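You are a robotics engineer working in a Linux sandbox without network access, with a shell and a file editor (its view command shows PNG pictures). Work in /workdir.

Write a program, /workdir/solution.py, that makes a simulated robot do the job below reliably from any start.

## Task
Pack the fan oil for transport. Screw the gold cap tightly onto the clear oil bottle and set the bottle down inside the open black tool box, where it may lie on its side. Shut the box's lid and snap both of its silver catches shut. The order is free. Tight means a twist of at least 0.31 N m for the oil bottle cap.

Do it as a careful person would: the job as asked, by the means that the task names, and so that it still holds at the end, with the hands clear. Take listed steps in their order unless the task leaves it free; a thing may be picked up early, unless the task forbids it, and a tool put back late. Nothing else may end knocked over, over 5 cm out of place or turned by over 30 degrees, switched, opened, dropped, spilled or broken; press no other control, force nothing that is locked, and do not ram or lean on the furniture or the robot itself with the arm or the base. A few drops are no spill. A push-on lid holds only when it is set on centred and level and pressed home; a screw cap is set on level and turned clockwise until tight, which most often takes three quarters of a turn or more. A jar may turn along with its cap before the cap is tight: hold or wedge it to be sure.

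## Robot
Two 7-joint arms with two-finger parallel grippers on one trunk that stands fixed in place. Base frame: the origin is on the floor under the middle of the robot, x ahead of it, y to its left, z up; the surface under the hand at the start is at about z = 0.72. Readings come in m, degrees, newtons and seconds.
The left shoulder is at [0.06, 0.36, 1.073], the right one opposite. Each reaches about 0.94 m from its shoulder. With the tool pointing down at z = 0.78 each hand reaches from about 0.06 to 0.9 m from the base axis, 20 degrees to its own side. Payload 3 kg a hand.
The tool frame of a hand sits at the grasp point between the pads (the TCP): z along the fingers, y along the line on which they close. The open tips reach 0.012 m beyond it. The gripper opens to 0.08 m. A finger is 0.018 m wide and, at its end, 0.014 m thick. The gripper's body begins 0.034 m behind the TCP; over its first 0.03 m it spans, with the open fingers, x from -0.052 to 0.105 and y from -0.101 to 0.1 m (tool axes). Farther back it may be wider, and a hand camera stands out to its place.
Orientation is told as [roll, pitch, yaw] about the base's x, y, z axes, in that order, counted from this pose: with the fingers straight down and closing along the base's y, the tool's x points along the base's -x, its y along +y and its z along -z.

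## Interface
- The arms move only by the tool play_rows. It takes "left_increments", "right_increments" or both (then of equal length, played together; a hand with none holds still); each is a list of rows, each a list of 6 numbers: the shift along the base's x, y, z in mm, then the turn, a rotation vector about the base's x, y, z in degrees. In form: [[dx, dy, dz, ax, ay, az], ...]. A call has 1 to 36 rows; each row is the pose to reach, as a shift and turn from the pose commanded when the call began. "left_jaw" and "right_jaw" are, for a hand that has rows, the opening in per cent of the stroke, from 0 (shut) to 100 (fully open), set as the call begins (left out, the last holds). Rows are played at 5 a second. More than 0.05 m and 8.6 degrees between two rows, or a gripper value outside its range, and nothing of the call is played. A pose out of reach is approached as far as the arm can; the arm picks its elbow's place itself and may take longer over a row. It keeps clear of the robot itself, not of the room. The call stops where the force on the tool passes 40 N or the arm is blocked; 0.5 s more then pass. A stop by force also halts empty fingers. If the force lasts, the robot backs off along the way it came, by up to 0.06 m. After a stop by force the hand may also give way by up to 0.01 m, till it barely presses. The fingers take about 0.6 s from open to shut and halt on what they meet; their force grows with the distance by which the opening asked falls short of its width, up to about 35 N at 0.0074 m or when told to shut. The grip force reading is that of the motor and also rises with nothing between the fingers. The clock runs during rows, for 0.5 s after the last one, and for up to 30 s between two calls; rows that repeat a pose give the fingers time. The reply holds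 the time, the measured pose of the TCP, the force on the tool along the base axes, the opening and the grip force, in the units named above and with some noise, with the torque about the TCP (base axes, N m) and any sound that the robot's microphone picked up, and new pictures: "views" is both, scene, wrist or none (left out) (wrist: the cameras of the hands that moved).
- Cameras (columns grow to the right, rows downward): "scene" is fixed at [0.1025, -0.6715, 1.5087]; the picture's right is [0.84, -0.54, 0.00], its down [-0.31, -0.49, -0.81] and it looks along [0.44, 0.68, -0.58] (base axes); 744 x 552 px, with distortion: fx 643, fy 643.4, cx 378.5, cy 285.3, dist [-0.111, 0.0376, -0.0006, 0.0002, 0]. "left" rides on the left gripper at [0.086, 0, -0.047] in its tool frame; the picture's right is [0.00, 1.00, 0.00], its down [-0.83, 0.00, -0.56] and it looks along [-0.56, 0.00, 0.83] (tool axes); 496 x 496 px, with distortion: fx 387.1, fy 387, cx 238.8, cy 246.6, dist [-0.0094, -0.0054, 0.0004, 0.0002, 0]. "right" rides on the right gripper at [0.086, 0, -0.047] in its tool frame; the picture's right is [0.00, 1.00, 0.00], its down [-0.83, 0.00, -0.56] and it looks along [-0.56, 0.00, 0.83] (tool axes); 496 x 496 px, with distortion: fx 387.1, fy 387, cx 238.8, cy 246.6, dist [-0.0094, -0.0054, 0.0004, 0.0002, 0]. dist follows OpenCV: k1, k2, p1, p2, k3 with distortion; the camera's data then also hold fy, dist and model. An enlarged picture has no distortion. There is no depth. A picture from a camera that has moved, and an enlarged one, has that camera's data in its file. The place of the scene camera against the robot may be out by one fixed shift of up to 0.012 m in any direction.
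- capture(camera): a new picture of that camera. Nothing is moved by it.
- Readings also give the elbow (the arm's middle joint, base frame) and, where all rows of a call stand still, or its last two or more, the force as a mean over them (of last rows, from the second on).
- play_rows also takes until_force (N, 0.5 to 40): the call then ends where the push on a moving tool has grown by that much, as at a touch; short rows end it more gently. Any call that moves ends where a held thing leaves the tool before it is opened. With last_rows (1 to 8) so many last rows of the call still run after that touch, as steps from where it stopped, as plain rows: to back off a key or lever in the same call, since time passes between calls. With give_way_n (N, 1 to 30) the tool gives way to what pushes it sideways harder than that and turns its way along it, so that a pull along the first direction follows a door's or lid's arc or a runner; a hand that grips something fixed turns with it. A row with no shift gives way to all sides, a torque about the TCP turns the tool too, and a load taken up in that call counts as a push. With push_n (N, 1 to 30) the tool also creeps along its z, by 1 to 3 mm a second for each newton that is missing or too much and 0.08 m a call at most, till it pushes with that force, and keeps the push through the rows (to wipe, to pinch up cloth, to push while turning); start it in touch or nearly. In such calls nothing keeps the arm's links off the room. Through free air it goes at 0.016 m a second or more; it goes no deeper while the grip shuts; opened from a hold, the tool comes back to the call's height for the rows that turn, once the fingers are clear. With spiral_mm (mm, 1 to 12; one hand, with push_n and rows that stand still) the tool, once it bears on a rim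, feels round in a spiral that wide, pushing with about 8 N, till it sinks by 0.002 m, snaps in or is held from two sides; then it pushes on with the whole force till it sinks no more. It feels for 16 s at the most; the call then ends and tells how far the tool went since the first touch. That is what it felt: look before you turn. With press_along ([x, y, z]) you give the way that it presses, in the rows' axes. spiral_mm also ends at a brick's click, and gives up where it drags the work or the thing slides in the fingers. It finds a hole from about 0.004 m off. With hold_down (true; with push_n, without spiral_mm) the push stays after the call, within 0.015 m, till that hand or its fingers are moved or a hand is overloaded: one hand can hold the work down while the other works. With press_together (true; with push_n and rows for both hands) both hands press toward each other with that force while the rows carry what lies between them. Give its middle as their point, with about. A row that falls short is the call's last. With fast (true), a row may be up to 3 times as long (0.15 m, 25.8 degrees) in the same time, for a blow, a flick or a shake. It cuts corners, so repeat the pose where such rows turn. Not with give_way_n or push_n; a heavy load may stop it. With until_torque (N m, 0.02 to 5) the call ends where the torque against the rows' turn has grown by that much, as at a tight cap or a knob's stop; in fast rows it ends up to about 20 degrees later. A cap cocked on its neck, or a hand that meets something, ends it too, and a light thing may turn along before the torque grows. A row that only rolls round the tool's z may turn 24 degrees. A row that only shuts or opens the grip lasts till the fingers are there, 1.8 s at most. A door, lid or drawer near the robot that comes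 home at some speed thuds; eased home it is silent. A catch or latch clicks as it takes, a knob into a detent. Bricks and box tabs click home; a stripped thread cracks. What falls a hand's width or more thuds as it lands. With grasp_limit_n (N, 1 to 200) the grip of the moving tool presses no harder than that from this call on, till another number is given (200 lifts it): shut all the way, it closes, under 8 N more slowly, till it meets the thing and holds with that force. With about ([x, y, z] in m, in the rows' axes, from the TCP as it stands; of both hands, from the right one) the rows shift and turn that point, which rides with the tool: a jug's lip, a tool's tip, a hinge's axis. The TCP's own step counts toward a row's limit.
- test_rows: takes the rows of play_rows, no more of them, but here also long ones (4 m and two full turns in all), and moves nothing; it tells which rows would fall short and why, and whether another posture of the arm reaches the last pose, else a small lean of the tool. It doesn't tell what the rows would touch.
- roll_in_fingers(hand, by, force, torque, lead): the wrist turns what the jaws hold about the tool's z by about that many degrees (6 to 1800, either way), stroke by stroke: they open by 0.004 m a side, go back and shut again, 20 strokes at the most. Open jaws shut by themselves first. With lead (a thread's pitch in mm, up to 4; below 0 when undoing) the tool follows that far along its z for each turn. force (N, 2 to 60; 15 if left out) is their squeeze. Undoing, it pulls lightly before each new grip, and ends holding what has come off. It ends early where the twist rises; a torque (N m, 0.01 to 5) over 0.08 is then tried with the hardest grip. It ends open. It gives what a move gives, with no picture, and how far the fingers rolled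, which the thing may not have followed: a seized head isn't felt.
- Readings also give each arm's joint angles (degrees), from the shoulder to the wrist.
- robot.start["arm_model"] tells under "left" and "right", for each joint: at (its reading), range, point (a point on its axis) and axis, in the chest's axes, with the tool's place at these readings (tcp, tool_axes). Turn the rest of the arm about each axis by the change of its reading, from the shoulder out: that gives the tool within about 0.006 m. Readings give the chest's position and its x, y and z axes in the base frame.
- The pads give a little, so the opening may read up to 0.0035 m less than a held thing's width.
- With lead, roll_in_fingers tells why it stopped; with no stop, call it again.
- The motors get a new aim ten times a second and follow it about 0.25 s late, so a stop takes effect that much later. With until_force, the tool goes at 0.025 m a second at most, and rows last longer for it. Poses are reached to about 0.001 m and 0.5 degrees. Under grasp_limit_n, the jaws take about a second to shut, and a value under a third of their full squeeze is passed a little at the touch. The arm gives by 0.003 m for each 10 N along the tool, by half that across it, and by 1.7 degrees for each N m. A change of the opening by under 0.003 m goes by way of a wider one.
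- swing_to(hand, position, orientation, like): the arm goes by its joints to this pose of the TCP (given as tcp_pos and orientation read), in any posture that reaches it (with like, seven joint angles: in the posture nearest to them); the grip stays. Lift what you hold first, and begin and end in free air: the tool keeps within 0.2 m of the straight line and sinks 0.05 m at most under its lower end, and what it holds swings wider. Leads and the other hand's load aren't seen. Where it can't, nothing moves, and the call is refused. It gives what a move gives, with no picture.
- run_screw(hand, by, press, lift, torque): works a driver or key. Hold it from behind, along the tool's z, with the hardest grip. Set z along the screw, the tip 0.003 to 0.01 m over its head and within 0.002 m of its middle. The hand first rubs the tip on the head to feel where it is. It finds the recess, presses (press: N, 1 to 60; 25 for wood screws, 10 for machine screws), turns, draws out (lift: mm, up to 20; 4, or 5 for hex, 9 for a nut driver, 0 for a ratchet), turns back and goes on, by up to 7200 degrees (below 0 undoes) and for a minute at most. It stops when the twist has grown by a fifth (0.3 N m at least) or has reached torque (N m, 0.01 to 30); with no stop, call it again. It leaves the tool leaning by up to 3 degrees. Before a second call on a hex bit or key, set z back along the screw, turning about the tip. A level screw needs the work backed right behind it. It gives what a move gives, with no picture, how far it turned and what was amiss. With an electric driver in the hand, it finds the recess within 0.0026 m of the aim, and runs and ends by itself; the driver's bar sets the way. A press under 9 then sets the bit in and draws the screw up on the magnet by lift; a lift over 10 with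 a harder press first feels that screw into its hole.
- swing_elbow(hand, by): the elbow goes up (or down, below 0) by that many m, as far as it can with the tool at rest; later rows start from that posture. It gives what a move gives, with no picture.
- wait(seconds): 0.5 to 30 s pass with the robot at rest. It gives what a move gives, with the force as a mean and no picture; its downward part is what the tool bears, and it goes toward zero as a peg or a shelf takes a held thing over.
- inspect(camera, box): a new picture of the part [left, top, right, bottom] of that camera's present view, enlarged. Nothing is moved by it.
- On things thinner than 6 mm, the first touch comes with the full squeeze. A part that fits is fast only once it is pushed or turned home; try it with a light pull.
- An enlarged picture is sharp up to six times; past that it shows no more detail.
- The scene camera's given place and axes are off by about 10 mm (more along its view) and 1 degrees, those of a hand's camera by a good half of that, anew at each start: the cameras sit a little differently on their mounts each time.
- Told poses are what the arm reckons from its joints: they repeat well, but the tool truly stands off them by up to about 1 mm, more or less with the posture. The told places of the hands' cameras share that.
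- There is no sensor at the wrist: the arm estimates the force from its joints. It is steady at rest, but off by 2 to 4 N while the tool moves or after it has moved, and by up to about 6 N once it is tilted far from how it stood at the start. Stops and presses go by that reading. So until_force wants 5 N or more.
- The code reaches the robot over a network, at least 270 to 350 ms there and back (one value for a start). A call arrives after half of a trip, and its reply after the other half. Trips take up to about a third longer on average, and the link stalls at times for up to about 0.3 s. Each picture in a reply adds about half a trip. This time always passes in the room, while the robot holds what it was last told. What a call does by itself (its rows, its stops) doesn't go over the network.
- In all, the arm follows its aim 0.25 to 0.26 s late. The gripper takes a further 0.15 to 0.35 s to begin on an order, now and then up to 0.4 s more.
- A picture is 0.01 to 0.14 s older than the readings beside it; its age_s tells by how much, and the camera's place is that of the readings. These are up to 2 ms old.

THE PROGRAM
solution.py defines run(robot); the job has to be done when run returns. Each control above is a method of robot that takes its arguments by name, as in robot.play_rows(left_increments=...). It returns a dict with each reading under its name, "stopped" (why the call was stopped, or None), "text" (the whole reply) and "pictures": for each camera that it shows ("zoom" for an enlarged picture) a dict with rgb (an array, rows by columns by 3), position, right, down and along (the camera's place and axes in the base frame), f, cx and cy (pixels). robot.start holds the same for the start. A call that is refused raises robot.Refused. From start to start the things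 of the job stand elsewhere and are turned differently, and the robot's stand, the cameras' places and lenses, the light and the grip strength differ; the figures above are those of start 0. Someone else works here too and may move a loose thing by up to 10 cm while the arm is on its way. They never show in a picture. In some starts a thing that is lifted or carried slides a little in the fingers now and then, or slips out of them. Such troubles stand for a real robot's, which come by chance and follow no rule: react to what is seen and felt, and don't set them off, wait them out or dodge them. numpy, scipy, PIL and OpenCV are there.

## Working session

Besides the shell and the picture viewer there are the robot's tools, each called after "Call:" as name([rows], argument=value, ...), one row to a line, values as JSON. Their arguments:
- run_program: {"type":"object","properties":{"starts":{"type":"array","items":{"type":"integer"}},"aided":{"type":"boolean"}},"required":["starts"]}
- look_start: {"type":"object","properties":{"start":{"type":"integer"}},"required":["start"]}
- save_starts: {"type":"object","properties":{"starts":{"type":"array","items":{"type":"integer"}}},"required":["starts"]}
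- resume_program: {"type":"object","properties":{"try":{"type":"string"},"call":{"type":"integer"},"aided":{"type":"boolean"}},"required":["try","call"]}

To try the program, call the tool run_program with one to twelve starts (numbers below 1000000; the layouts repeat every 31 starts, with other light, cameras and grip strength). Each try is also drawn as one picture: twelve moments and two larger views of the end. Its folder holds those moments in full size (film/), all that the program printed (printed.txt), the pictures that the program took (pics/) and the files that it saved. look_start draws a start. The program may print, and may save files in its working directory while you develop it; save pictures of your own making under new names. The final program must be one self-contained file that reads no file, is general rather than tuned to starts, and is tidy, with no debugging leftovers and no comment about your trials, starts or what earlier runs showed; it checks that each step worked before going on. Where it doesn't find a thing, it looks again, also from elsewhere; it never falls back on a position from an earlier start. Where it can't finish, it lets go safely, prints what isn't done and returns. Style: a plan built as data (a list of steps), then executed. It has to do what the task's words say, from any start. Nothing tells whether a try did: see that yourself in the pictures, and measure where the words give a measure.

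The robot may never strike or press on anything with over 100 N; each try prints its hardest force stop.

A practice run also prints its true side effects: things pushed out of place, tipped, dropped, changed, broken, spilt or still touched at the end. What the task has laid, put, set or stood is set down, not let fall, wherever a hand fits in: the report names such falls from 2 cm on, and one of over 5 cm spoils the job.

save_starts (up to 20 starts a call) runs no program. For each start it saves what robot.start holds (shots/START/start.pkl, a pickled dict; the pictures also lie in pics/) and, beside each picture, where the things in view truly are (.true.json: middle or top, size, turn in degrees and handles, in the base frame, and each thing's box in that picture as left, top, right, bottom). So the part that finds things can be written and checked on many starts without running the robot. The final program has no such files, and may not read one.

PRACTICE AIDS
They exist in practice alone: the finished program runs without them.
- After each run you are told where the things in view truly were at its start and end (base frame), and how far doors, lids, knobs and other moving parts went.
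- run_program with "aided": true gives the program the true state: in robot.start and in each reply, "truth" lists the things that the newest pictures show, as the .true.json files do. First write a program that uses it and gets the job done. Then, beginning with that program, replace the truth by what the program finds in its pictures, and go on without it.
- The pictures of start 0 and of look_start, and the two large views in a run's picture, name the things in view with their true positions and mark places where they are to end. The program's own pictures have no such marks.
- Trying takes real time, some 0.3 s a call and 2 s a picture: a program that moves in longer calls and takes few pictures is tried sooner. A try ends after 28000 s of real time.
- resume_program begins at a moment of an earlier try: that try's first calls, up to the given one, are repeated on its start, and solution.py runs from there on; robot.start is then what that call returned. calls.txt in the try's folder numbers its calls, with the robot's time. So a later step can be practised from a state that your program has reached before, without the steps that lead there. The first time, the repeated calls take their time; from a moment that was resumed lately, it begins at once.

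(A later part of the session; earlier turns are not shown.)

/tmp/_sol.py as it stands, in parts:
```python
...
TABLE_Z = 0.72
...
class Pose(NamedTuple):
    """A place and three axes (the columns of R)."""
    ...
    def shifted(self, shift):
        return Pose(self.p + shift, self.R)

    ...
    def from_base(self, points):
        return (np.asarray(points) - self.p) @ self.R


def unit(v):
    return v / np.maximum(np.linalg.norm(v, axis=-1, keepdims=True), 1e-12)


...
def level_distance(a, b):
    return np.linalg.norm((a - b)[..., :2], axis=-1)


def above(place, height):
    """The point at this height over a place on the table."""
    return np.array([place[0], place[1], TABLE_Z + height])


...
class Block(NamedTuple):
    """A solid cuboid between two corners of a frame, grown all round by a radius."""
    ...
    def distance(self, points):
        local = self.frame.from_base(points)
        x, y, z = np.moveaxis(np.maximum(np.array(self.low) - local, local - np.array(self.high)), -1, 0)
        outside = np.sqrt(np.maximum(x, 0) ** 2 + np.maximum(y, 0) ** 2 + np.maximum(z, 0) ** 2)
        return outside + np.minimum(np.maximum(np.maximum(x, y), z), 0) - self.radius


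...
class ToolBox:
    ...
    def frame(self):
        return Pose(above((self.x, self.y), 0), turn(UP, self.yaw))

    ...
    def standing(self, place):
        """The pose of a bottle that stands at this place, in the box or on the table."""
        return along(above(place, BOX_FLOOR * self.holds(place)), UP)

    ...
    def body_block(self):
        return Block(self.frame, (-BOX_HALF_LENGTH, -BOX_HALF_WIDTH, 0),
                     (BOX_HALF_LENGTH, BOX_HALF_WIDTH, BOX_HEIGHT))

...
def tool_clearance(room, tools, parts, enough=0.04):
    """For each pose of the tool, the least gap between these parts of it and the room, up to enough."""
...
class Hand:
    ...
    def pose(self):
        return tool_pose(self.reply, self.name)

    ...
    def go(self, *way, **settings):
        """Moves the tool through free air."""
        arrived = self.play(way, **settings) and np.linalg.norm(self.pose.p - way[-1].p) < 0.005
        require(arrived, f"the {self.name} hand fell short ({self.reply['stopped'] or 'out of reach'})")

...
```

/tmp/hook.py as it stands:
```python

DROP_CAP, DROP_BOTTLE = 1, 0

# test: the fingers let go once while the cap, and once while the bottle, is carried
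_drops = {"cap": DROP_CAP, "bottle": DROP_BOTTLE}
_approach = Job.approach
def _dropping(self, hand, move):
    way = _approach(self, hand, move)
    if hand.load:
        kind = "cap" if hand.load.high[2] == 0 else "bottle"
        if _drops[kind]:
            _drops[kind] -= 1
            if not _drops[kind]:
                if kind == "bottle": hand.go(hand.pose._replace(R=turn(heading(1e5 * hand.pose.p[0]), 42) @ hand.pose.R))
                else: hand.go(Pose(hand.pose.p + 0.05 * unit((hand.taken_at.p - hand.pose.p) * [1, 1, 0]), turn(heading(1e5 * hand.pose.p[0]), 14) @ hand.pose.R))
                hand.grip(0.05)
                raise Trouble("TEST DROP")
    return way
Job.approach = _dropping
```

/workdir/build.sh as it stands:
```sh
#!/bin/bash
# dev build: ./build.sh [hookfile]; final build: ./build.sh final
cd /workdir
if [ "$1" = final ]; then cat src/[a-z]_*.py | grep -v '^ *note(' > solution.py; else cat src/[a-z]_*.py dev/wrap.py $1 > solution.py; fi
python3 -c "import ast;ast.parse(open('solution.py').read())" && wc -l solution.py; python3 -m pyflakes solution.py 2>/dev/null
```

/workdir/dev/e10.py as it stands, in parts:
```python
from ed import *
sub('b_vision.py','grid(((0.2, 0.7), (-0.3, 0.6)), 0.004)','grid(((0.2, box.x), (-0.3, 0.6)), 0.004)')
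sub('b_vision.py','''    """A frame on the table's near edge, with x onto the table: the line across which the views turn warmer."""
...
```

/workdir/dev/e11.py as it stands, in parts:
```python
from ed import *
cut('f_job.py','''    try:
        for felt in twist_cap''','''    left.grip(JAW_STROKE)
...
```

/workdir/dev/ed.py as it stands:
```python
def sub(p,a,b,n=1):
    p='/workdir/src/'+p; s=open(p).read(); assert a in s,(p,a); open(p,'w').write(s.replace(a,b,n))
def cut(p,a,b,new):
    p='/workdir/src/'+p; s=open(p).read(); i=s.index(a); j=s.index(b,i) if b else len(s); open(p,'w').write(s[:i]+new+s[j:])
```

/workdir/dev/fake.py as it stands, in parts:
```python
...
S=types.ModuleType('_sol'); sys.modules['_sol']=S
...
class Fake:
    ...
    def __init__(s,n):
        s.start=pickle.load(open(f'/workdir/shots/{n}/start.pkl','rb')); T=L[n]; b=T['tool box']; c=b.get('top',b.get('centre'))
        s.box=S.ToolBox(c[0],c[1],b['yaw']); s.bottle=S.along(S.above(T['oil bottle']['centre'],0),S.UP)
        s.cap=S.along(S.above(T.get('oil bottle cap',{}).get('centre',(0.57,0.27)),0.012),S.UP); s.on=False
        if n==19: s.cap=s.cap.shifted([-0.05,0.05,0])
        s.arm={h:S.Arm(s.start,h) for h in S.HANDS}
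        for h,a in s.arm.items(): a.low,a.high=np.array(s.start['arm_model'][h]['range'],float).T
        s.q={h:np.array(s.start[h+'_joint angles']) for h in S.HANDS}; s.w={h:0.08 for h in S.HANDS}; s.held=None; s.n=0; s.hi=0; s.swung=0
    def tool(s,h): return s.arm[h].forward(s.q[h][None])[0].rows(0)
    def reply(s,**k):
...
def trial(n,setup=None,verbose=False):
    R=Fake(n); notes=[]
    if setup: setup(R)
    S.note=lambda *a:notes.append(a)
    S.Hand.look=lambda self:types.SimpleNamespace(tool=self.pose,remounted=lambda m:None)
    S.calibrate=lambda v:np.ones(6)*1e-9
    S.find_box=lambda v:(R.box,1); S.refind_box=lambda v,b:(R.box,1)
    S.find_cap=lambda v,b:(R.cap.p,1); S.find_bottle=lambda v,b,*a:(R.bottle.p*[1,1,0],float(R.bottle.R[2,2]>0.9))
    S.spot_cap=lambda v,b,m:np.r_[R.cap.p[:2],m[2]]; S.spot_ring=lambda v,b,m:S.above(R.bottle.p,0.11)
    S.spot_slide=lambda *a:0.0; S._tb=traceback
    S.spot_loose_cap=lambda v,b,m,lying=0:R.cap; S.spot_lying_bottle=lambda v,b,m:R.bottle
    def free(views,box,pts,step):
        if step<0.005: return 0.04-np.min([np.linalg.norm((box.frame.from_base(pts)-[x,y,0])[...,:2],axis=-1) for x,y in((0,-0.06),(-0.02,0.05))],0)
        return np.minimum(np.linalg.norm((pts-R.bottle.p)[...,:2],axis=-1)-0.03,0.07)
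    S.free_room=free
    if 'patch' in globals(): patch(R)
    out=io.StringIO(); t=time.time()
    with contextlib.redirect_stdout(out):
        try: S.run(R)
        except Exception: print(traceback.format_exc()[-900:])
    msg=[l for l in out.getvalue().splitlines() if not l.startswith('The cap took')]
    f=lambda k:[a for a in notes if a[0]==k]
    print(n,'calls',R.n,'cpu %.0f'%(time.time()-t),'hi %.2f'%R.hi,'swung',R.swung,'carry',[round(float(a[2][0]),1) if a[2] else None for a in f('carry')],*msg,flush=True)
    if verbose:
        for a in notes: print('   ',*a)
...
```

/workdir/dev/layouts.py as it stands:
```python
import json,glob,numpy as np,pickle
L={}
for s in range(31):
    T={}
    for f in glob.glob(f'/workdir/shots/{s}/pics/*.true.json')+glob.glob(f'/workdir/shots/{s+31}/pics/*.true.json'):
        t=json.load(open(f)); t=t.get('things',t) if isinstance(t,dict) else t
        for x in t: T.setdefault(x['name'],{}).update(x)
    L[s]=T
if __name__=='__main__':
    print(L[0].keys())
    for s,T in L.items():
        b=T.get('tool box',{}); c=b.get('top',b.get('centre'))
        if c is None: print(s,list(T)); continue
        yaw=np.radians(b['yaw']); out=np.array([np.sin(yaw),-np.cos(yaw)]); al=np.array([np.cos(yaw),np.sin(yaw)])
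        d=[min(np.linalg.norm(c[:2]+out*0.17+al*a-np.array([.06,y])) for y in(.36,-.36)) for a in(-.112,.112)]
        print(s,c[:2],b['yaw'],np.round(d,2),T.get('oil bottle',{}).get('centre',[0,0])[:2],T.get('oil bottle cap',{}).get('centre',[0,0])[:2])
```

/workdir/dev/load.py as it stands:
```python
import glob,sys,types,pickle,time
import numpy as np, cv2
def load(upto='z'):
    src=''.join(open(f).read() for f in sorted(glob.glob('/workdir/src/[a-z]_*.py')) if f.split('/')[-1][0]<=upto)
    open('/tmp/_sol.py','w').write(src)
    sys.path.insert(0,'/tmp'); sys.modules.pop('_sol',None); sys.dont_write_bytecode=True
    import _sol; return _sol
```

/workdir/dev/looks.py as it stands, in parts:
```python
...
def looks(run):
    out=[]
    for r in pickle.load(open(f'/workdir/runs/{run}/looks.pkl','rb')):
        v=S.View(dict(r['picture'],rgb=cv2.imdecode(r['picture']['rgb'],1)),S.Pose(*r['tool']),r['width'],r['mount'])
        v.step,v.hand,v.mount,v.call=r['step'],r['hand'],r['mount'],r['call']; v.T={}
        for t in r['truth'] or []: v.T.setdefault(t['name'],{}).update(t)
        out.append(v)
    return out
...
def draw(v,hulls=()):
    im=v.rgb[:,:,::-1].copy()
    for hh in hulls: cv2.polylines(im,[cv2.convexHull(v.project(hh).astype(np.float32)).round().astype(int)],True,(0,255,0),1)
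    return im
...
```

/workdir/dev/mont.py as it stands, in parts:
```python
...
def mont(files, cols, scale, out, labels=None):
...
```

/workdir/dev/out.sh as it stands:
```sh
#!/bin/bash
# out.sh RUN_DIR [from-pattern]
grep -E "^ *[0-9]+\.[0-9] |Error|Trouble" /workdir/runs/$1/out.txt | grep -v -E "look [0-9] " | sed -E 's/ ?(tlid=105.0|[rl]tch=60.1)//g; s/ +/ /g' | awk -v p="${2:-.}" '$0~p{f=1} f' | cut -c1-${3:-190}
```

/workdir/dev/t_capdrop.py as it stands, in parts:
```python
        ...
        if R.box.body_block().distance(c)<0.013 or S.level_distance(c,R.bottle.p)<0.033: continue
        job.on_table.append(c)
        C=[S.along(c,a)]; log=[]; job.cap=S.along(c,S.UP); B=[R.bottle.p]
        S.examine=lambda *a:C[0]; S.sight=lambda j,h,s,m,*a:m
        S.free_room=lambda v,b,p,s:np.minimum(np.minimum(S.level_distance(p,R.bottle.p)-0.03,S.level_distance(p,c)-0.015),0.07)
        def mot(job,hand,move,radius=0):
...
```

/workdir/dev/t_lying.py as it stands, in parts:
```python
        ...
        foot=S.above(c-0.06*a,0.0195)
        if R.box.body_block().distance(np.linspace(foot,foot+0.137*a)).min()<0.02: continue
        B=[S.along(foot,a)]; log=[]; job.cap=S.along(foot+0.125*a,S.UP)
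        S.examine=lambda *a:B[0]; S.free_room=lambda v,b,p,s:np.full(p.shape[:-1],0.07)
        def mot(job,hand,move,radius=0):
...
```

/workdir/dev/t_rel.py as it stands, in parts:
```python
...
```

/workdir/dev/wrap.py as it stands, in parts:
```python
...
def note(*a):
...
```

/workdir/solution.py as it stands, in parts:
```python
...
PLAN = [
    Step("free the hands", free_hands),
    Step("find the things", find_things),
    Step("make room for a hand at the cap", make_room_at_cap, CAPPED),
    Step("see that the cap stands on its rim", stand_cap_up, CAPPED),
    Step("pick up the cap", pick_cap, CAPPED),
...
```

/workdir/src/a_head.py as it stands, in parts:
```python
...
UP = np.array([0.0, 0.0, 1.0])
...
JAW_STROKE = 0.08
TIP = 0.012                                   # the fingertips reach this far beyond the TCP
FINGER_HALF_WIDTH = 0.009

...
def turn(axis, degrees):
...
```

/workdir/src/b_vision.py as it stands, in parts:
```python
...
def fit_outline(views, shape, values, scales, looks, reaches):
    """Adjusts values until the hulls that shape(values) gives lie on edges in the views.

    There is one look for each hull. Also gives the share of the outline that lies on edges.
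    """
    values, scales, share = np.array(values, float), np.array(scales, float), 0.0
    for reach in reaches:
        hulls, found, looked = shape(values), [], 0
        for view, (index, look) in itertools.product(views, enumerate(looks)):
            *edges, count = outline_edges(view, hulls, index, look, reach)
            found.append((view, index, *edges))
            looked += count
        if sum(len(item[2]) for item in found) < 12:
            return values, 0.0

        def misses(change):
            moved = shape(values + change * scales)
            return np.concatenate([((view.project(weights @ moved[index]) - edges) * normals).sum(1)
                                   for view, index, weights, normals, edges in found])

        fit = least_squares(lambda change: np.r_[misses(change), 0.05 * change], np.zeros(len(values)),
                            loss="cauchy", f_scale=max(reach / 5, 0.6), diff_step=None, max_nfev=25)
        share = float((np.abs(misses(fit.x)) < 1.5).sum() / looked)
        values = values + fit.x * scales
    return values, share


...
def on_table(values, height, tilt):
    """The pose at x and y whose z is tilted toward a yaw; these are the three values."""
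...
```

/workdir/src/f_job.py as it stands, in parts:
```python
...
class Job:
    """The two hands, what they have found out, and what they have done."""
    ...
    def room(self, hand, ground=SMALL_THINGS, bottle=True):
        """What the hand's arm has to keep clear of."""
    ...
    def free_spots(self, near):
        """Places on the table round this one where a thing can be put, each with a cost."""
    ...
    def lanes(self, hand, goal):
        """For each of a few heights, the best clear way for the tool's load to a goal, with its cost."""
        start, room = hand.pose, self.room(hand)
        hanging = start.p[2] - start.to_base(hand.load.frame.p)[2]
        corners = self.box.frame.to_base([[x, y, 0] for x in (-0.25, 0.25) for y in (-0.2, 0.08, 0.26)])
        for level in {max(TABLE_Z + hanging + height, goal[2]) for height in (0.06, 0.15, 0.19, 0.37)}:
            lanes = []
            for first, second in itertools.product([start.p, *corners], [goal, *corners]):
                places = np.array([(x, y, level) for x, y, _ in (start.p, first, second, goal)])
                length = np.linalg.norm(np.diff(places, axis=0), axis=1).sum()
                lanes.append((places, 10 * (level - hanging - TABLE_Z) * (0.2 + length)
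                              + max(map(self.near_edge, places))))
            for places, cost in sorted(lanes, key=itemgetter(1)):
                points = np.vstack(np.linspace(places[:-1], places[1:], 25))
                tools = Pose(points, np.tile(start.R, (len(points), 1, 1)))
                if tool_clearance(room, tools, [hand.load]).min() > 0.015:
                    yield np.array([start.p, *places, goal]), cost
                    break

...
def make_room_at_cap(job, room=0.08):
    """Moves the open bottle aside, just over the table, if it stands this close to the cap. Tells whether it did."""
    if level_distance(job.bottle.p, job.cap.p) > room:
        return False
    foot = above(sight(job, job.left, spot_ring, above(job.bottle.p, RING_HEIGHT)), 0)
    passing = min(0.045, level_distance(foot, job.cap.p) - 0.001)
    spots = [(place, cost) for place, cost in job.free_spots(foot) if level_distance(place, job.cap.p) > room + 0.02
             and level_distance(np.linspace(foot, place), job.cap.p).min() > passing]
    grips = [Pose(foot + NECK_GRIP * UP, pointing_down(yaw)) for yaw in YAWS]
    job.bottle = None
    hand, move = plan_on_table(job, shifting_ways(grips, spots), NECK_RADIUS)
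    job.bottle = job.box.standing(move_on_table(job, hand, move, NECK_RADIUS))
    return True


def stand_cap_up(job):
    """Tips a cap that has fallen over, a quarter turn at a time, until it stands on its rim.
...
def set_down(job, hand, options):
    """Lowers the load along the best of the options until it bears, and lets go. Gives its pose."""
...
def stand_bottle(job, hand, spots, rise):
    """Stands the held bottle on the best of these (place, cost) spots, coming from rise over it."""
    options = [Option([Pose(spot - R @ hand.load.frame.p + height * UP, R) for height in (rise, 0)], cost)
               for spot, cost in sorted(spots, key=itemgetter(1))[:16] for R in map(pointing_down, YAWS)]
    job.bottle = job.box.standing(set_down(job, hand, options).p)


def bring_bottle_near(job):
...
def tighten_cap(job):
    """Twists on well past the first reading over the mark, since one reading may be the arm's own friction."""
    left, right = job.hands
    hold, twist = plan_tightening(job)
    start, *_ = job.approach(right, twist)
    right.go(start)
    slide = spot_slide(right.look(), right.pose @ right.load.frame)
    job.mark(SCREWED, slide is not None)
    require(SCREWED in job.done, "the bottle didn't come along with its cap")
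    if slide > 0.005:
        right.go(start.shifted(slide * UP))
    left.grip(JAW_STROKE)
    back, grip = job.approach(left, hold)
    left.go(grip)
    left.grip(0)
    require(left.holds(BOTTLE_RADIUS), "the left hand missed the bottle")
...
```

```bash
cd /workdir/dev && python3 - <<'EOF'
s=open('fake.py').read()
s=s.replace("""T.get('oil bottle cap',{}).get('centre',(0.57,0.27))""","""pickle.load(open('caps.pkl','rb'))[n]""").replace("""        if n==19: s.cap=s.cap.shifted([-0.05,0.05,0])
""","""        s.edge=S.Pose(S.above((s.cap.p[0]-0.142,0),0),np.eye(3)); s.near=1
""").replace("S.spot_slide=","S.find_table_edge=lambda v,b:(R.edge,1); S.spot_slide=")
s=s.replace("""        return np.minimum(np.linalg.norm((pts-R.bottle.p)[...,:2],axis=-1)-0.03,0.07)
""","""        return R.free(pts)
""").replace("    def tool(s,h)","""        s.clutter=S.Block(S.Pose(s.cap.p,np.eye(3)),(0.155,-0.21,-1),(0.6,0.23,1))
    def free(s,pts): return np.min([S.level_distance(pts,s.bottle.p)-0.03,s.clutter.distance(pts),s.box.body_block().distance(pts),pts[...,0]*0+0.1],0)
    def tool(s,h)""")
s=s.replace("""'swung',R.swung,""","""'swung',R.swung,'twist',[np.round([R.edge.from_base(a[1])[0],a[1][1],a[1][2]],2).tolist() for a in f('tighten at')],'spots',[np.round([R.edge.from_base(a[1])[0],a[1][1]],2).tolist() for a in f('stood')][:-1],""")
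open('fake.py','w').write(s)
from ed import *
sub('f_job.py','''    right.go(start)
''','''    right.go(start)
    note("tighten at", start.p)
''')
sub('f_job.py','''    job.bottle = job.box.standing(set_down(job, hand, options).p)
''','''    job.bottle = job.box.standing(set_down(job, hand, options).p)
    note("stood", job.bottle.p)
''')
sub('f_job.py','''    return True


def stand_cap_up''','''    note("stood", job.bottle.p)
    return True


def stand_cap_up''')
EOF
(time python3 fake.py $(seq 0 15) > /tmp/a.txt & python3 fake.py $(seq 16 30) > /tmp/b.txt; wait; cat /tmp/a.txt /tmp/b.txt | cut -c1-200)
```

```text
0 calls 155 cpu 23 hi 0.15 swung 0 twist [[0.15, 0.19, 0.95]] spots [[0.15, 0.19]] carry [1.0, 0.5, 0.4, 0.2, 1.3] The oil is packed.
1 calls 136 cpu 20 hi 0.19 swung 0 twist [[0.17, 0.08, 0.95]] spots [] carry [2.3, 1.5, 1.5, 1.9] The oil is packed.
2 calls 124 cpu 18 hi 0.15 swung 0 twist [[0.21, 0.07, 0.95]] spots [] carry [1.1, 0.3, 0.2, 0.8] The oil is packed.
3 calls 129 cpu 21 hi 0.15 swung 0 twist [[0.24, 0.07, 0.95]] spots [] carry [1.2, 0.4, 0.3, 1.0] The oil is packed.
4 calls 133 cpu 17 hi 0.15 swung 0 twist [[0.14, 0.19, 0.95]] spots [] carry [1.7, 1.2, 1.6, 0.9] The oil is packed.
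5 calls 158 cpu 17 hi 0.15 swung 0 twist [[0.15, 0.17, 0.95]] spots [[0.15, 0.17]] carry [0.9, 0.4, 0.2, 1.0] The oil is packed.
6 calls 146 cpu 20 hi 0.15 swung 0 twist [[0.15, 0.11, 0.95]] spots [[0.15, 0.11]] carry [0.9, 0.4, 0.2, 0.5, 1.0] The oil is packed.
7 calls 130 cpu 19 hi 0.15 swung 0 twist [[0.19, 0.12, 0.95]] spots [] carry [1.1, 0.3, 0.2, 1.0] The oil is packed.
8 calls 177 cpu 23 hi 0.15 swung 0 twist [[0.14, 0.13, 0.95]] spots [[0.16, 0.45], [0.14, 0.13]] carry [1.1, 0.4, 0.4, 0.3, 1.3] The oil is packed.
9 calls 179 cpu 27 hi 0.15 swung 0 twist [[0.15, 0.17, 0.95]] spots [[0.21, 0.35], [0.15, 0.17]] carry [0.9, 0.4, 0.2, 0.2, 0.9] The oil is packed.
10 calls 172 cpu 22 hi 0.15 swung 0 twist [[0.15, 0.13, 0.95]] spots [[0.15, 0.13]] carry [1.8, 1.1, 1.0, 0.6, 1.0] The oil is packed.
11 calls 140 cpu 19 hi 0.15 swung 0 twist [[0.14, 0.18, 0.95]] spots [] carry [1.6, 1.2, 1.1, 1.2] The oil is packed.
12 calls 132 cpu 14 hi 0.15 swung 0 twist [[0.15, 0.19, 0.95]] spots [] carry [1.7, 1.2, 1.0, 0.7] The oil is packed.
13 calls 130 cpu 14 hi 0.15 swung 0 twist [[0.14, 0.19, 0.95]] spots [] carry [1.7, 1.2, 1.1, 1.2] The oil is packed.
14 calls 130 cpu 16 hi 0.15 swung 0 twist [[0.13, 0.18, 0.95]] spots [] carry [2.0, 1.2, 1.1, 1.7] The oil is packed.
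15 calls 126 cpu 18 hi 0.15 swung 0 twist [[0.17, 0.16, 0.95]] spots [] carry [0.9, 0.4, 0.2, 0.8] The oil is packed.
16 calls 145 cpu 20 hi 0.15 swung 0 twist [[0.14, 0.19, 0.95]] spots [[0.14, 0.19]] carry [1.5, 0.9, 0.7, 1.0, 1.3] The oil is packed.
17 calls 135 cpu 17 hi 0.15 swung 0 twist [[0.19, 0.13, 0.95]] spots [] carry [1.2, 0.6, 0.6, 1.2] The oil is packed.
18 calls 138 cpu 21 hi 0.19 swung 0 twist [[0.22, 0.16, 0.95]] spots [] carry [1.1, 0.4, 0.3, 2.4] The oil is packed.
19 calls 145 cpu 22 hi 0.15 swung 0 twist [[0.16, 0.21, 0.95]] spots [[0.16, 0.21]] carry [0.9, 0.4, 0.2, 0.9] The oil is packed.
20 calls 132 cpu 19 hi 0.15 swung 2 twist [[0.18, 0.09, 0.95]] spots [] carry [2.2, 1.5, None, 0.9] The oil is packed.
21 calls 130 cpu 19 hi 0.15 swung 0 twist [[0.21, 0.19, 0.95]] spots [] carry [0.9, 0.4, 0.2, 1.7] The oil is packed.
22 calls 134 cpu 19 hi 0.15 swung 0 twist [[0.17, -0.03, 0.95]] spots [] carry [2.4, 1.6, 1.7, 1.2] The oil is packed.
23 calls 126 cpu 17 hi 0.15 swung 0 twist [[0.2, 0.08, 0.95]] spots [] carry [1.1, 0.3, 0.2, 0.7] The oil is packed.
24 calls 139 cpu 14 hi 0.15 swung 0 twist [[0.19, 0.1, 0.95]] spots [] carry [0.9, 0.4, 0.2, 1.1] The oil is packed.
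25 calls 167 cpu 15 hi 0.15 swung 0 twist [[0.19, 0.01, 0.95]] spots [] carry [2.1, 1.3, 1.5, 0.6] The oil is packed.
26 calls 129 cpu 13 hi 0.15 swung 0 twist [[0.18, 0.07, 0.95]] spots [] carry [1.4, 0.7, 0.7, 0.7] The oil is packed.
27 calls 131 cpu 15 hi 0.37 swung 0 twist [[0.15, 0.05, 0.95]] spots [] carry [1.8, 1.1, 2.6, 2.6] The oil is packed.
28 calls 127 cpu 13 hi 0.15 swung 0 twist [[0.17, -0.09, 0.95]] spots [] carry [1.7, 1.0, 0.8, 0.6] The oil is packed.
29 calls 136 cpu 14 hi 0.15 swung 0 twist [[0.19, 0.03, 0.95]] spots [] carry [1.3, 0.7, 0.6, 1.2] The oil is packed.
30 calls 152 cpu 18 hi 0.15 swung 0 twist [[0.15, 0.11, 0.95]] spots [[0.15, 0.11]] carry [0.9, 0.4, 0.2, 0.9] The oil is packed.
real	5m8.592s
user	5m0.993s
sys	0m4.464s
```

```bash
cd /workdir/dev && python3 layouts.py | sed -n 22p; cat > /tmp/t.py <<'EOF'
import sys; sys.path.insert(0,'/workdir/dev')
import fake
from fake import *
L0=S.Job.lanes
def lanes(self,hand,goal):
    out=list(L0(self,hand,goal))
    tools=S.Pose(np.array([hand.pose.p,goal]),np.array([hand.pose.R]*2))
    print('lanes',hand.pose.p,goal,len(out),S.tool_clearance(self.room(hand),tools,[hand.load]))
    return out
S.Job.lanes=lanes
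trial(20,verbose=False)
EOF
python3 /tmp/t.py
```

```text
20 [0.661, -0.326] 135.0 [0.8  0.68] [0.517, 0.299] [0, 0]
20 calls 132 cpu 25 hi 0.15 swung 2 twist [[0.18, 0.09, 0.95]] spots [] carry [2.2, 1.5, None, 0.9] lanes [0.62  0.22  0.738] [0.517 0.299 0.9  ] 3 [-0.042  0.027] lanes [0.517 0.299 0.9  ] [0.517 0.299 0.898] 3 [0.027 0.025] lanes [0.517 0.299 0.845] [0.657 0.089 0.953] 4 [-0.04  0.04] lanes [0.657 0.089 0.953] [ 0.706 -0.284  0.997] 3 [0.04  0.039] The oil is packed.
```

```bash
cd /workdir/dev && python3 - <<'EOF'
from ed import *
sub('f_job.py','for level in {max(TABLE_Z + hanging + height, goal[2]) for height in (0.06, 0.15, 0.19, 0.37)}:','for level in (goal[2], *(TABLE_Z + hanging + height for height in (0.06, 0.15, 0.19, 0.37))):')
sub('f_job.py','''    spots = [(place, cost) for place, cost in job.free_spots(foot) if level_distance(place, job.cap.p) > room + 0.02
             and''','''    spots = [(place, cost) for place, cost in job.free_spots(foot + 0.05 * unit(job.box.frame.p - foot))
             if level_distance(place, job.cap.p) > room + 0.02
             and''')
import re
for f in ('t_lying.py','t_capdrop.py'):
    s=open(f).read()
    s=re.sub(r'job.on_table=\[R.bottle.*\n','job.edge=R.edge\n',s).replace("        job.on_table.append(c)\n","        if R.edge.from_base(c)[0]<0.01: continue\n")
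    s=s.replace("np.minimum(np.minimum(S.level_distance(p,R.bottle.p)-0.03,S.level_distance(p,c)-0.015),0.07)","np.minimum(R.free(p),S.level_distance(p,c)-0.015)").replace("np.full(p.shape[:-1],0.07)","R.free(p)")
    s=s.replace(".min()<0.02: continue",".min()<0.02 or R.edge.from_base(c)[0]<0.02: continue")
    open(f,'w').write(s)
EOF
(python3 fake.py 20 8 9 1 22 27 25 > /tmp/a.txt; python3 t_capdrop.py 1 $(seq 0 11) >> /tmp/a.txt 2>&1 )& python3 t_capdrop.py 2 $(seq 12 30) > /tmp/b.txt 2>&1; wait; cat /tmp/a.txt /tmp/b.txt | grep -E "calls|XXX|Error" | cut -c1-200
```

```text
20 calls 132 cpu 26 hi 0.15 swung 0 twist [[0.18, 0.09, 0.95]] spots [] carry [2.2, 1.5, 3.0, 0.9] The oil is packed.
8 calls 177 cpu 28 hi 0.15 swung 0 twist [[0.14, 0.13, 0.95]] spots [[0.22, 0.33], [0.14, 0.13]] carry [0.9, 0.4, 0.3, 0.2, 1.3] The oil is packed.
9 calls 159 cpu 23 hi 0.15 swung 0 twist [[0.15, 0.13, 0.95]] spots [[0.15, 0.13]] carry [1.0, 0.3, 0.1, 0.8] The oil is packed.
1 calls 136 cpu 15 hi 0.19 swung 0 twist [[0.17, 0.08, 0.95]] spots [] carry [2.3, 1.5, 1.4, 1.9] The oil is packed.
22 calls 134 cpu 16 hi 0.15 swung 0 twist [[0.17, -0.03, 0.95]] spots [] carry [2.4, 1.6, 1.7, 1.2] The oil is packed.
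27 calls 131 cpu 21 hi 0.37 swung 0 twist [[0.15, 0.05, 0.95]] spots [] carry [1.8, 1.1, 2.2, 2.6] The oil is packed.
25 calls 167 cpu 20 hi 0.15 swung 0 twist [[0.19, 0.01, 0.95]] spots [] carry [2.1, 1.3, 1.5, 0.6] The oil is packed.
3 d0.20/0.07 room0.5 room0.6 up1.4 |  | d0.20/0.09 XXX no0.0105
10 d0.12/0.06 room0.8 room0.5 draw3.5 room0.5 up1.0 | d0.11/0.05 XXX no0.0105 | up0.9
23 d0.23/0.07 room0.6 room0.5 up0.6 | d0.06/0.12 XXX nopick | up0.6
```

```bash
cd /workdir && ./build.sh /tmp/hook.py
```

```text
1909 solution.py
```

Call:
run_program(starts=[1551,1554], aided=true)

```text
start 1551: the program ran to its end; ended at 616 s after 297 calls; force stops 0; side effects: none; picture: runs/030_start1551/film.png
truly, at the start (base frame, m): oil bottle middle [0.512, 0.01, 0.786], turned 0.0 degrees; tool box top [0.636, -0.328, 0.724], turned -58.0 degrees; tool box lid middle [0.784, -0.236, 0.938], turned to 105.0 degrees (shut 0.0, open 105.0); right tool box catch middle [0.586, -0.491, 0.828], turned to 60.1 degrees (shut 0.0, open 100.0); left tool box catch middle [0.468, -0.3, 0.828], turned to 60.1 degrees (shut 0.0, open 100.0)
truly, at the end (base frame, m): tool box lid middle [0.634, -0.329, 0.887], turned to -0.0 degrees (shut 0.0, open 105.0); right tool box catch middle [0.598, -0.483, 0.843], turned to 0.1 degrees (shut 0.0, open 100.0); left tool box catch middle [0.48, -0.292, 0.843], turned to 0.1 degrees (shut 0.0, open 100.0)
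truly, parts that move: tool box lid turns from 0 (shut) to 105 (open) degrees: 105 at the start, -0 to 105 on the way, -0 at the end; right tool box catch turns from 0 (shut) to 100 (open) degrees: 60.1 at the start, 0.1 to 60.3 on the way, 0.1 at the end; left tool box catch turns from 0 (shut) to 100 (open) degrees: 60.1 at the start, 0.1 to 60.3 on the way, 0.1 at the end; left table drawer slides from 0 (shut) to 300 (open) mm: 0 at the start, 0 to 0 on the way, 0 at the end; rim ring clip turns from 0 (shut) to 80 (open) degrees: 80 at the start, 80 to 80 on the way, 80 at the end; right table drawer slides from 0 (shut) to 300 (open) mm: 0 at the start, 0 to 0 on the way, 0 at the end
Couldn't set the cap on the bottle: TEST DROP
The cap took a twist of 0.47 N m.
The oil is packed.

start 1554: the program ran to its end; ended at 413 s after 205 calls; force stops 0; side effects: none; picture: runs/030_start1554/film.png
truly, at the start (base frame, m): oil bottle middle [0.496, 0.191, 0.786], turned 169.0 degrees; tool box top [0.558, -0.098, 0.724], turned 103.0 degrees; tool box lid middle [0.388, -0.139, 0.938], turned to 105.0 degrees (shut 0.0, open 105.0); right tool box catch middle [0.656, 0.041, 0.828], turned to 60.1 degrees (shut 0.0, open 100.0); left tool box catch middle [0.709, -0.177, 0.828], turned to 60.1 degrees (shut 0.0, open 100.0)
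truly, at the end (base frame, m): oil bottle middle [0.496, 0.191, 0.786], turned 169.0 degrees; tool box top [0.558, -0.098, 0.724], turned 103.0 degrees; tool box lid middle [0.388, -0.139, 0.938], turned to 105.0 degrees (shut 0.0, open 105.0); right tool box catch middle [0.656, 0.041, 0.828], turned to 60.1 degrees (shut 0.0, open 100.0); left tool box catch middle [0.709, -0.177, 0.828], turned to 60.1 degrees (shut 0.0, open 100.0)
truly, parts that move: tool box lid turns from 0 (shut) to 105 (open) degrees: 105 at the start, 105 to 105 on the way, 105 at the end; right tool box catch turns from 0 (shut) to 100 (open) degrees: 60.1 at the start, 60.1 to 60.1 on the way, 60.1 at the end; left tool box catch turns from 0 (shut) to 100 (open) degrees: 60.1 at the start, 60.1 to 60.1 on the way, 60.1 at the end; left table drawer slides from 0 (shut) to 300 (open) mm: 0 at the start, 0 to 0 on the way, 0 at the end; rim ring clip turns from 0 (shut) to 80 (open) degrees: 80 at the start, 80 to 80 on the way, 80 at the end; right table drawer slides from 0 (shut) to 300 (open) mm: 0 at the start, 0 to 0 on the way, 0 at the end
Couldn't set the cap on the bottle: TEST DROP
Couldn't see that the cap stands on its rim: the left hand can't get there
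Couldn't see that the cap stands on its rim: the left hand can't get there
Couldn't see that the cap stands on its rim: the left hand can't get there
Couldn't see that the cap stands on its rim: the left hand can't get there
Not achieved: the cap is tight; the bottle is in the box; the lid is shut; the left catch is shut; the right catch is shut
```

```bash
cd /workdir/dev && for s in 1554; do echo == $s; ./out.sh 030_start$s "TEST DROP" | awk '/ edge /{f=1} /STEP free the|STEP screw/{f=0} f' | grep -v -E "posture off| fit |seat|carr|hollow" | cut -c1-170 | head -24; done;  ./out.sh 030_start1551 "TEST DROP" | grep -E "hands|stood|on table|tighten at"
```

```text
== 1554
 144.3 edge [ 0.428 -0.3 0.72 ] 0 0.5677
 144.3 found [0.6679 0.0833 0.74 ] 0.875
 144.3 found [0.495 0.19 0. ] 0.7916
 144.3 STEP make room for a hand at the cap
 144.3 STEP see that the cap stands on its rim
 164.1 look 24 call 85 l [0.6935 0.0859 0.8505] 0.074 bottle[0.496, 0.191, 0.786]y169.0t0 le cap[0.669, 0.081, 0.732]y-160.0t180 
 164.1 on table [0.6689 0.0804 0.732 ] [0. 0. 1.] 1 0.6875
 167.3 look 25 call 87 l [0.6826 0.1051 0.851 ] 0.074 bottle[0.496, 0.191, 0.786]y169.0t0 le cap[0.669, 0.081, 0.732]y-160.0t180 
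 167.3 on table [0.6692 0.081 0.732 ] [0. 0. 1.] 1 0.7917
 167.3 hands [None,None]
 167.3 hands [None,None]
 172.5 TROUBLE the left hand can't get there 
 217.5 edge [ 0.428 -0.3 0.72 ] 0 0.4581
 217.5 found [0.6706 0.0805 0.73 ] 0.7444
 217.5 found [0.495 0.19 0. ] 0.8525
 217.5 STEP make room for a hand at the cap
 217.5 STEP see that the cap stands on its rim
 233.3 look 34 call 120 l [0.696 0.0834 0.8519] 0.073 bottle[0.496, 0.191, 0.786]y169.0t0 le cap[0.669, 0.081, 0.732]y-160.0t180 
 233.3 on table [0.67 0.0806 0.732 ] [0. 0. 1.] 0.9927 0.7292
 235.6 look 35 call 122 l [0.6949 0.0866 0.8512] 0.073 bottle[0.496, 0.191, 0.786]y169.0t0 le cap[0.669, 0.081, 0.732]y-160.0t180 
 235.6 on table [0.6696 0.0812 0.732 ] [0. 0. 1.] 1 0.8125
 235.6 hands [None,None]
 235.6 hands [None,None]
 240.1 TROUBLE the left hand can't get there 
 99.7 STEP free the hands
 168.1 on table [0.6542 0.061 0.732 ] [0. 0. 1.] 1 0.75
 171.8 on table [0.6541 0.0594 0.732 ] [0. 0. 1.] 0.9978 0.7955
 171.8 hands [0.845,1.186]
 205.1 on table [0.6694 0.0665 0.732 ] [0.6781 0.735 0. ] 0.9543 0.9302
 208.9 on table [0.6696 0.0661 0.732 ] [0.7352 0.6779 0. ] 1 0.9318
 216.6 on table [0.6696 0.0649 0.732 ] [0.692 0.7219 0. ] 1 0.8667
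 216.6 hands [0.8847,None]
 255.2 on table [0.6773 0.0783 0.732 ] [0. 0. 1.] 1 0.9318
 258.9 on table [0.6771 0.0784 0.732 ] [0. 0. 1.] 0.9999 1
 407.5 tighten at [0.6515 0.0808 0.953 ]
 487.1 stood [ 0.5781 -0.2335 0.724 ]
 497.3 hands [0.9041,0.2721]
 538.0 hands [0.959,1.623]
 567.6 hands [None,0.884]
 605.3 STEP take the hands clear
```

```bash
cd /workdir/dev && python3 - <<'EOF'
from ed import *
sub('a_head.py','TIP = 0.012                                   # the fingertips reach this far beyond the TCP\n','')
sub('b_vision.py',', diff_step=None','')
EOF
cat > hook_moved.py <<'EOF'

# test: the believed places are made wrong, as if the things had been moved after they were seen
def _wrong(action, what):
    left = [1]
    def step(job):
        if left and left.pop():
            thing = getattr(job, what)
            away = unit((thing.p - job.box.frame.p) * [1, 1, 0])
            shift = turn(UP, 1e6 * thing.p[0] % 120 - 60) @ away * (0.05 + 1e5 * job.box.x % 0.05)
            note("TEST SHIFT", what, shift)
            setattr(job, what, thing.shifted(shift))
        action(job)
    return step
for _i, _s in enumerate(PLAN):
    _w = {"see that the cap stands on its rim": "cap", "set the cap on the bottle": "bottle", "pick up the bottle": "bottle"}.get(_s.name)
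    if _w: PLAN[_i] = _s._replace(action=_wrong(_s.action, _w))
EOF
cd ..; ./build.sh final; python3 - <<'EOF'
import ast,re
s=open('/workdir/solution.py').read(); t=ast.parse(s)
names=set()
for n in ast.walk(t):
    if isinstance(n,(ast.FunctionDef,ast.ClassDef)): names.add(n.name)
    elif isinstance(n,ast.Name) and isinstance(n.ctx,ast.Store): names.add(n.id)
    elif isinstance(n,ast.alias): names.add(n.asname or n.name)
    elif isinstance(n,ast.Attribute) and isinstance(n.ctx,ast.Store): names.add(n.attr)
print([n for n in names if len(re.findall(r'\b'+n+r'\b',s))<2])
print([(i+1,len(l)) for i,l in enumerate(s.splitlines()) if len(l)>120])
print(re.findall(r'.*(?:note|_tb|truth).*',s)); print([m.start() for m in re.finditer(r'[^\n]\n{1,2}# -----|\n{4}',s)])
EOF
./build.sh dev/hook_moved.py
```

```text
1781 solution.py
['__matmul__', 'run']
[]
[]
[819, 1918]
1905 solution.py
```

Call:
run_program(starts=[1567,1578,1579], aided=true)

```text
start 1567: the program ran to its end; ended at 515 s after 250 calls; force stops 0; side effects: none; picture: runs/031_start1567/film.png
truly, at the start (base frame, m): oil bottle middle [0.55, 0.129, 0.786], turned -53.0 degrees; tool box top [0.662, -0.329, 0.724], turned -68.0 degrees; tool box lid middle [0.824, -0.263, 0.938], turned to 105.0 degrees (shut 0.0, open 105.0); right tool box catch middle [0.586, -0.481, 0.828], turned to 60.1 degrees (shut 0.0, open 100.0); left tool box catch middle [0.501, -0.274, 0.828], turned to 60.1 degrees (shut 0.0, open 100.0)
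truly, at the end (base frame, m): oil bottle middle [0.596, -0.319, 0.79], turned -138.0 degrees; tool box lid middle [0.66, -0.329, 0.887], turned to -0.0 degrees (shut 0.0, open 105.0); right tool box catch middle [0.599, -0.475, 0.843], turned to 0.1 degrees (shut 0.0, open 100.0); left tool box catch middle [0.514, -0.268, 0.843], turned to 0.1 degrees (shut 0.0, open 100.0)
truly, parts that move: tool box lid turns from 0 (shut) to 105 (open) degrees: 105 at the start, -0 to 105 on the way, -0 at the end; right tool box catch turns from 0 (shut) to 100 (open) degrees: 60.1 at the start, 0.1 to 60.3 on the way, 0.1 at the end; left tool box catch turns from 0 (shut) to 100 (open) degrees: 60.1 at the start, 0.1 to 60.3 on the way, 0.1 at the end; left table drawer slides from 0 (shut) to 300 (open) mm: 0 at the start, 0 to 0 on the way, 0 at the end; rim ring clip turns from 0 (shut) to 80 (open) degrees: 80 at the start, 80 to 80 on the way, 80 at the end; right table drawer slides from 0 (shut) to 300 (open) mm: 0 at the start, 0 to 0 on the way, 0 at the end
Couldn't set the cap on the bottle: it is no longer there
The cap took a twist of 0.46 N m.
The oil is packed.

start 1578: the program ran to its end; ended at 521 s after 264 calls; force stops 0; side effects: none; picture: runs/031_start1578/film.png
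truly, at the start (base frame, m): oil bottle middle [0.474, -0.088, 0.786], turned -130.0 degrees; tool box top [0.564, -0.328, 0.724], turned 171.0 degrees; tool box lid middle [0.538, -0.501, 0.938], turned to 105.0 degrees (shut 0.0, open 105.0); right tool box catch middle [0.473, -0.184, 0.828], turned to 60.1 degrees (shut 0.0, open 100.0); left tool box catch middle [0.694, -0.218, 0.828], turned to 60.1 degrees (shut 0.0, open 100.0)
truly, at the end (base frame, m): oil bottle middle [0.607, -0.278, 0.79], turned -28.0 degrees; tool box lid middle [0.564, -0.326, 0.887], turned to -0.0 degrees (shut 0.0, open 105.0); right tool box catch middle [0.471, -0.198, 0.843], turned to 0.1 degrees (shut 0.0, open 100.0); left tool box catch middle [0.692, -0.232, 0.843], turned to 0.1 degrees (shut 0.0, open 100.0)
truly, parts that move: tool box lid turns from 0 (shut) to 105 (open) degrees: 105 at the start, -0 to 105 on the way, -0 at the end; right tool box catch turns from 0 (shut) to 100 (open) degrees: 60.1 at the start, 0.1 to 60.3 on the way, 0.1 at the end; left tool box catch turns from 0 (shut) to 100 (open) degrees: 60.1 at the start, 0.1 to 60.3 on the way, 0.1 at the end; left table drawer slides from 0 (shut) to 300 (open) mm: 0 at the start, 0 to 0 on the way, 0 at the end; rim ring clip turns from 0 (shut) to 80 (open) degrees: 80 at the start, 80 to 80 on the way, 80 at the end; right table drawer slides from 0 (shut) to 300 (open) mm: 0 at the start, 0 to 0 on the way, 0 at the end
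Couldn't set the cap on the bottle: it is no longer there
The cap took a twist of 0.42 N m.
The oil is packed.

start 1579: the program ran to its end; ended at 938 s after 471 calls; force stops 0; side effects: none; picture: runs/031_start1579/film.png
truly, at the start (base frame, m): oil bottle middle [0.545, 0.034, 0.786], turned -116.0 degrees; tool box top [0.605, -0.313, 0.724], turned -107.0 degrees; tool box lid middle [0.772, -0.363, 0.938], turned to 105.0 degrees (shut 0.0, open 105.0); right tool box catch middle [0.45, -0.383, 0.828], turned to 60.1 degrees (shut 0.0, open 100.0); left tool box catch middle [0.514, -0.169, 0.828], turned to 60.1 degrees (shut 0.0, open 100.0)
truly, at the end (base frame, m): tool box lid middle [0.603, -0.313, 0.887], turned to -0.0 degrees (shut 0.0, open 105.0); right tool box catch middle [0.464, -0.388, 0.843], turned to 0.0 degrees (shut 0.0, open 100.0); left tool box catch middle [0.528, -0.173, 0.843], turned to 0.1 degrees (shut 0.0, open 100.0)
truly, parts that move: tool box lid turns from 0 (shut) to 105 (open) degrees: 105 at the start, -0 to 105 on the way, -0 at the end; right tool box catch turns from 0 (shut) to 100 (open) degrees: 60.1 at the start, 0 to 60.3 on the way, 0 at the end; left tool box catch turns from 0 (shut) to 100 (open) degrees: 60.1 at the start, 0.1 to 60.3 on the way, 0.1 at the end; left table drawer slides from 0 (shut) to 300 (open) mm: 0 at the start, 0 to 0 on the way, 0 at the end; rim ring clip turns from 0 (shut) to 80 (open) degrees: 80 at the start, 80 to 80 on the way, 80 at the end; right table drawer slides from 0 (shut) to 300 (open) mm: 0 at the start, 0 to 0 on the way, 0 at the end
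Couldn't set the cap on the bottle: the left hand lost what it held
Couldn't see that the cap stands on its rim: the fingers met something
Couldn't see that the cap stands on its rim: the fingers met something
Couldn't see that the cap stands on its rim: the fingers met something
Couldn't pick up the bottle: it is no longer there
The cap took a twist of 0.57 N m.
The oil is packed.
```

```bash
cd /workdir/dev && python3 t_rel.py 031; ./out.sh 031_start1579 "STEP set the cap" | awk '/ edge |STEP set the/{f=1} /STEP free the|STEP screw/{f=0} f' | grep -v -E "posture off| fit |seat|carr|hollow|STEP|found|edge" | sed -E 's/bottle\[[^]]*\]y[-0-9.]+t[0-9]+ //; s/ 0.0[0-9]+ le cap/ cap/' | cut -c1-120 | head -62
```

```text
031_start1567 [('scr', 53), ('pic', 171), ('tig', 142)] [242, 29] ['0.46']
031_start1578 [('scr', 129), ('pic', 246), ('tig', 220)] [243, 26] ['0.42']
031_start1579 [('scr', 232), ('scr', 104), ('pic', 349), ('tig', 322)] [128, 115, 27] ['0.57']
 82.4 TEST SHIFT bottle [-0.0415 0.0716 0. ]
 87.8 ! 51 row 20 (left hand): the held thing left the tool; the commanded thud
 87.8 TROUBLE the left hand lost what it held 
 150.3 look 24 call 86 l [0.7223 0.1656 0.8514] cap[0.743, 0.15, 0.732]y-97.0t180 
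 150.3 on table [0.7424 0.1511 0.732 ] [0. 0. 1.] 1 0.6667
 154.5 look 25 call 88 l [0.7234 0.1357 0.8511] cap[0.743, 0.15, 0.732]y-97.0t180 
 154.5 on table [0.7429 0.1494 0.732 ] [0. 0. 1.] 0.9997 0.75
 154.5 hands [0.6807,None]
 170.3 take [-0.0007 -0.0007 -0.0002] 0.0237
 176.5 ! 99 row 4 (left hand): the force on the tool changed by as much as w 
 177.9 ! 100 row 3 (left hand): the force on the tool changed by as much as w 
 177.9 look 26 call 101 l [0.7396 0.1453 0.7417] cap[0.75, 0.163, 0.737]y-80.0t126 
 186.4 look 27 call 106 l [0.7209 0.166 0.8514] cap[0.758, 0.18, 0.732]y-94.0t180 
 186.4 on table [0.7583 0.1809 0.732 ] [0. 0. 1.] 1 0.7292
 189.9 look 28 call 108 l [0.7212 0.1366 0.8508] cap[0.758, 0.18, 0.732]y-94.0t180 
 189.9 on table [0.7588 0.1799 0.732 ] [0. 0. 1.] 0.9999 0.6889
 189.9 hands [0.6645,None]
 200.9 ! 112 row 4 (left hand): the force on the tool changed by as much as w 
 202.3 ! 113 row 3 (left hand): the force on the tool changed by as much as w 
 202.3 TROUBLE the fingers met something 
 263.5 look 37 call 146 l [0.7371 0.195 0.8512] cap[0.758, 0.18, 0.732]y-94.0t180 
 263.5 on table [0.758 0.1809 0.732 ] [0. 0. 1.] 1 0.75
 267.8 look 38 call 148 l [0.7371 0.1652 0.8514] cap[0.758, 0.18, 0.732]y-94.0t180 
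 267.8 on table [0.7583 0.1799 0.732 ] [0. 0. 1.] 0.9997 0.7083
 267.8 hands [0.6877,None]
 279.1 ! 152 row 5 (left hand): the force on the tool changed by as much as w 
 280.5 ! 153 row 2 (left hand): the force on the tool changed by as much as w 
 280.5 TROUBLE the fingers met something 
 354.0 look 49 call 189 l [0.7455 0.201 0.8508] cap[0.758, 0.18, 0.732]y-94.0t180 
 354.0 on table [0.7585 0.1811 0.732 ] [0. 0. 1.] 1 0.8333
 357.7 look 50 call 191 l [0.7346 0.1727 0.8509] cap[0.758, 0.18, 0.732]y-94.0t180 
 357.7 on table [0.7581 0.1805 0.732 ] [0. 0. 1.] 0.9948 0.8333
 357.7 hands [0.6875,None]
 369.5 ! 195 row 5 (left hand): the force on the tool changed by as much as w 
 371.0 ! 196 row 3 (left hand): the force on the tool changed by as much as w 
 371.0 TROUBLE the fingers met something 
 443.4 look 61 call 233 l [0.7351 0.187 0.8509] cap[0.758, 0.18, 0.732]y-94.0t180 
 443.4 on table [0.7575 0.1808 0.732 ] [0. 0. 1.] 1 0.7917
 447.7 look 62 call 235 l [0.7456 0.1581 0.8507] cap[0.758, 0.18, 0.732]y-94.0t180 
 447.7 on table [0.7594 0.18 0.732 ] [0. 0. 1.] 0.9957 0.625
 447.7 hands [0.7691,None]
 463.4 take [-0. 0.0001 -0.0003] 0.0237
 470.0 ! 244 row 4 (left hand): the force on the tool changed by as much as w 
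 471.4 ! 245 row 3 (left hand): the force on the tool changed by as much as w 
 471.4 look 63 call 246 l [0.7576 0.1879 0.7401] cap[0.758, 0.179, 0.737]y-93.0t119 
 482.2 look 64 call 252 l [0.7363 0.196 0.8508] cap[0.754, 0.192, 0.732]y-179.0t90 
 482.2 on table [0.7542 0.1926 0.732 ] [-0.0617 0.9981 0. ] 1 0.98
 485.8 look 65 call 254 l [0.736 0.1661 0.8506] cap[0.754, 0.192, 0.732]y-179.0t90 
 485.8 on table [0.7545 0.1935 0.732 ] [0.0597 0.9982 0. ] 0.8782 0.8571
 489.8 look 66 call 257 l [0.7558 0.1667 0.8516] cap[0.754, 0.192, 0.732]y-179.0t90 
 489.8 on table [0.7553 0.1937 0.732 ] [-0.022 0.9998 0. ] 0.9563 0.9184
 489.8 hands [0.9792,None]
 501.7 take [-0.0003 -0.0004 -0.0005] 0.0234
 508.2 ! 265 row 5 (left hand): the force on the tool changed by as much as w 
 509.6 ! 266 row 2 (left hand): the force on the tool changed by as much as w 
 509.6 look 67 call 267 l [0.7557 0.2002 0.738 ] cap[0.756, 0.195, 0.736]y116.0t25 
 519.0 look 68 call 273 l [0.7406 0.2151 0.8509] cap[0.756, 0.208, 0.732]y116.0t0 
 519.0 on table [0.7568 0.2081 0.732 ] [0. 0. 1.] 1 0.9796
 522.9 look 69 call 275 l [0.7302 0.1867 0.8509] cap[0.756, 0.208, 0.732]y116.0t0 
 522.9 on table [0.7567 0.2079 0.732 ] [0. 0. 1.] 0.9924 1
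 528.7 look 70 call 279 l [0.7575 0.2079 0.8023] cap[0.756, 0.208, 0.732]y116.0t0 
 528.7 spot cap [0.7568 0.208 ] 1 0.8676
```

```bash
cd /workdir/dev && cat > v5.py <<'EOF'
from looks import *
a=looks('031_start1579')
mont([draw(a[i]) for i in (24,27,64)],3,0.7,'/workdir/pics/v5_1579.png')
EOF
python3 v5.py
```

```text
(no output)
```

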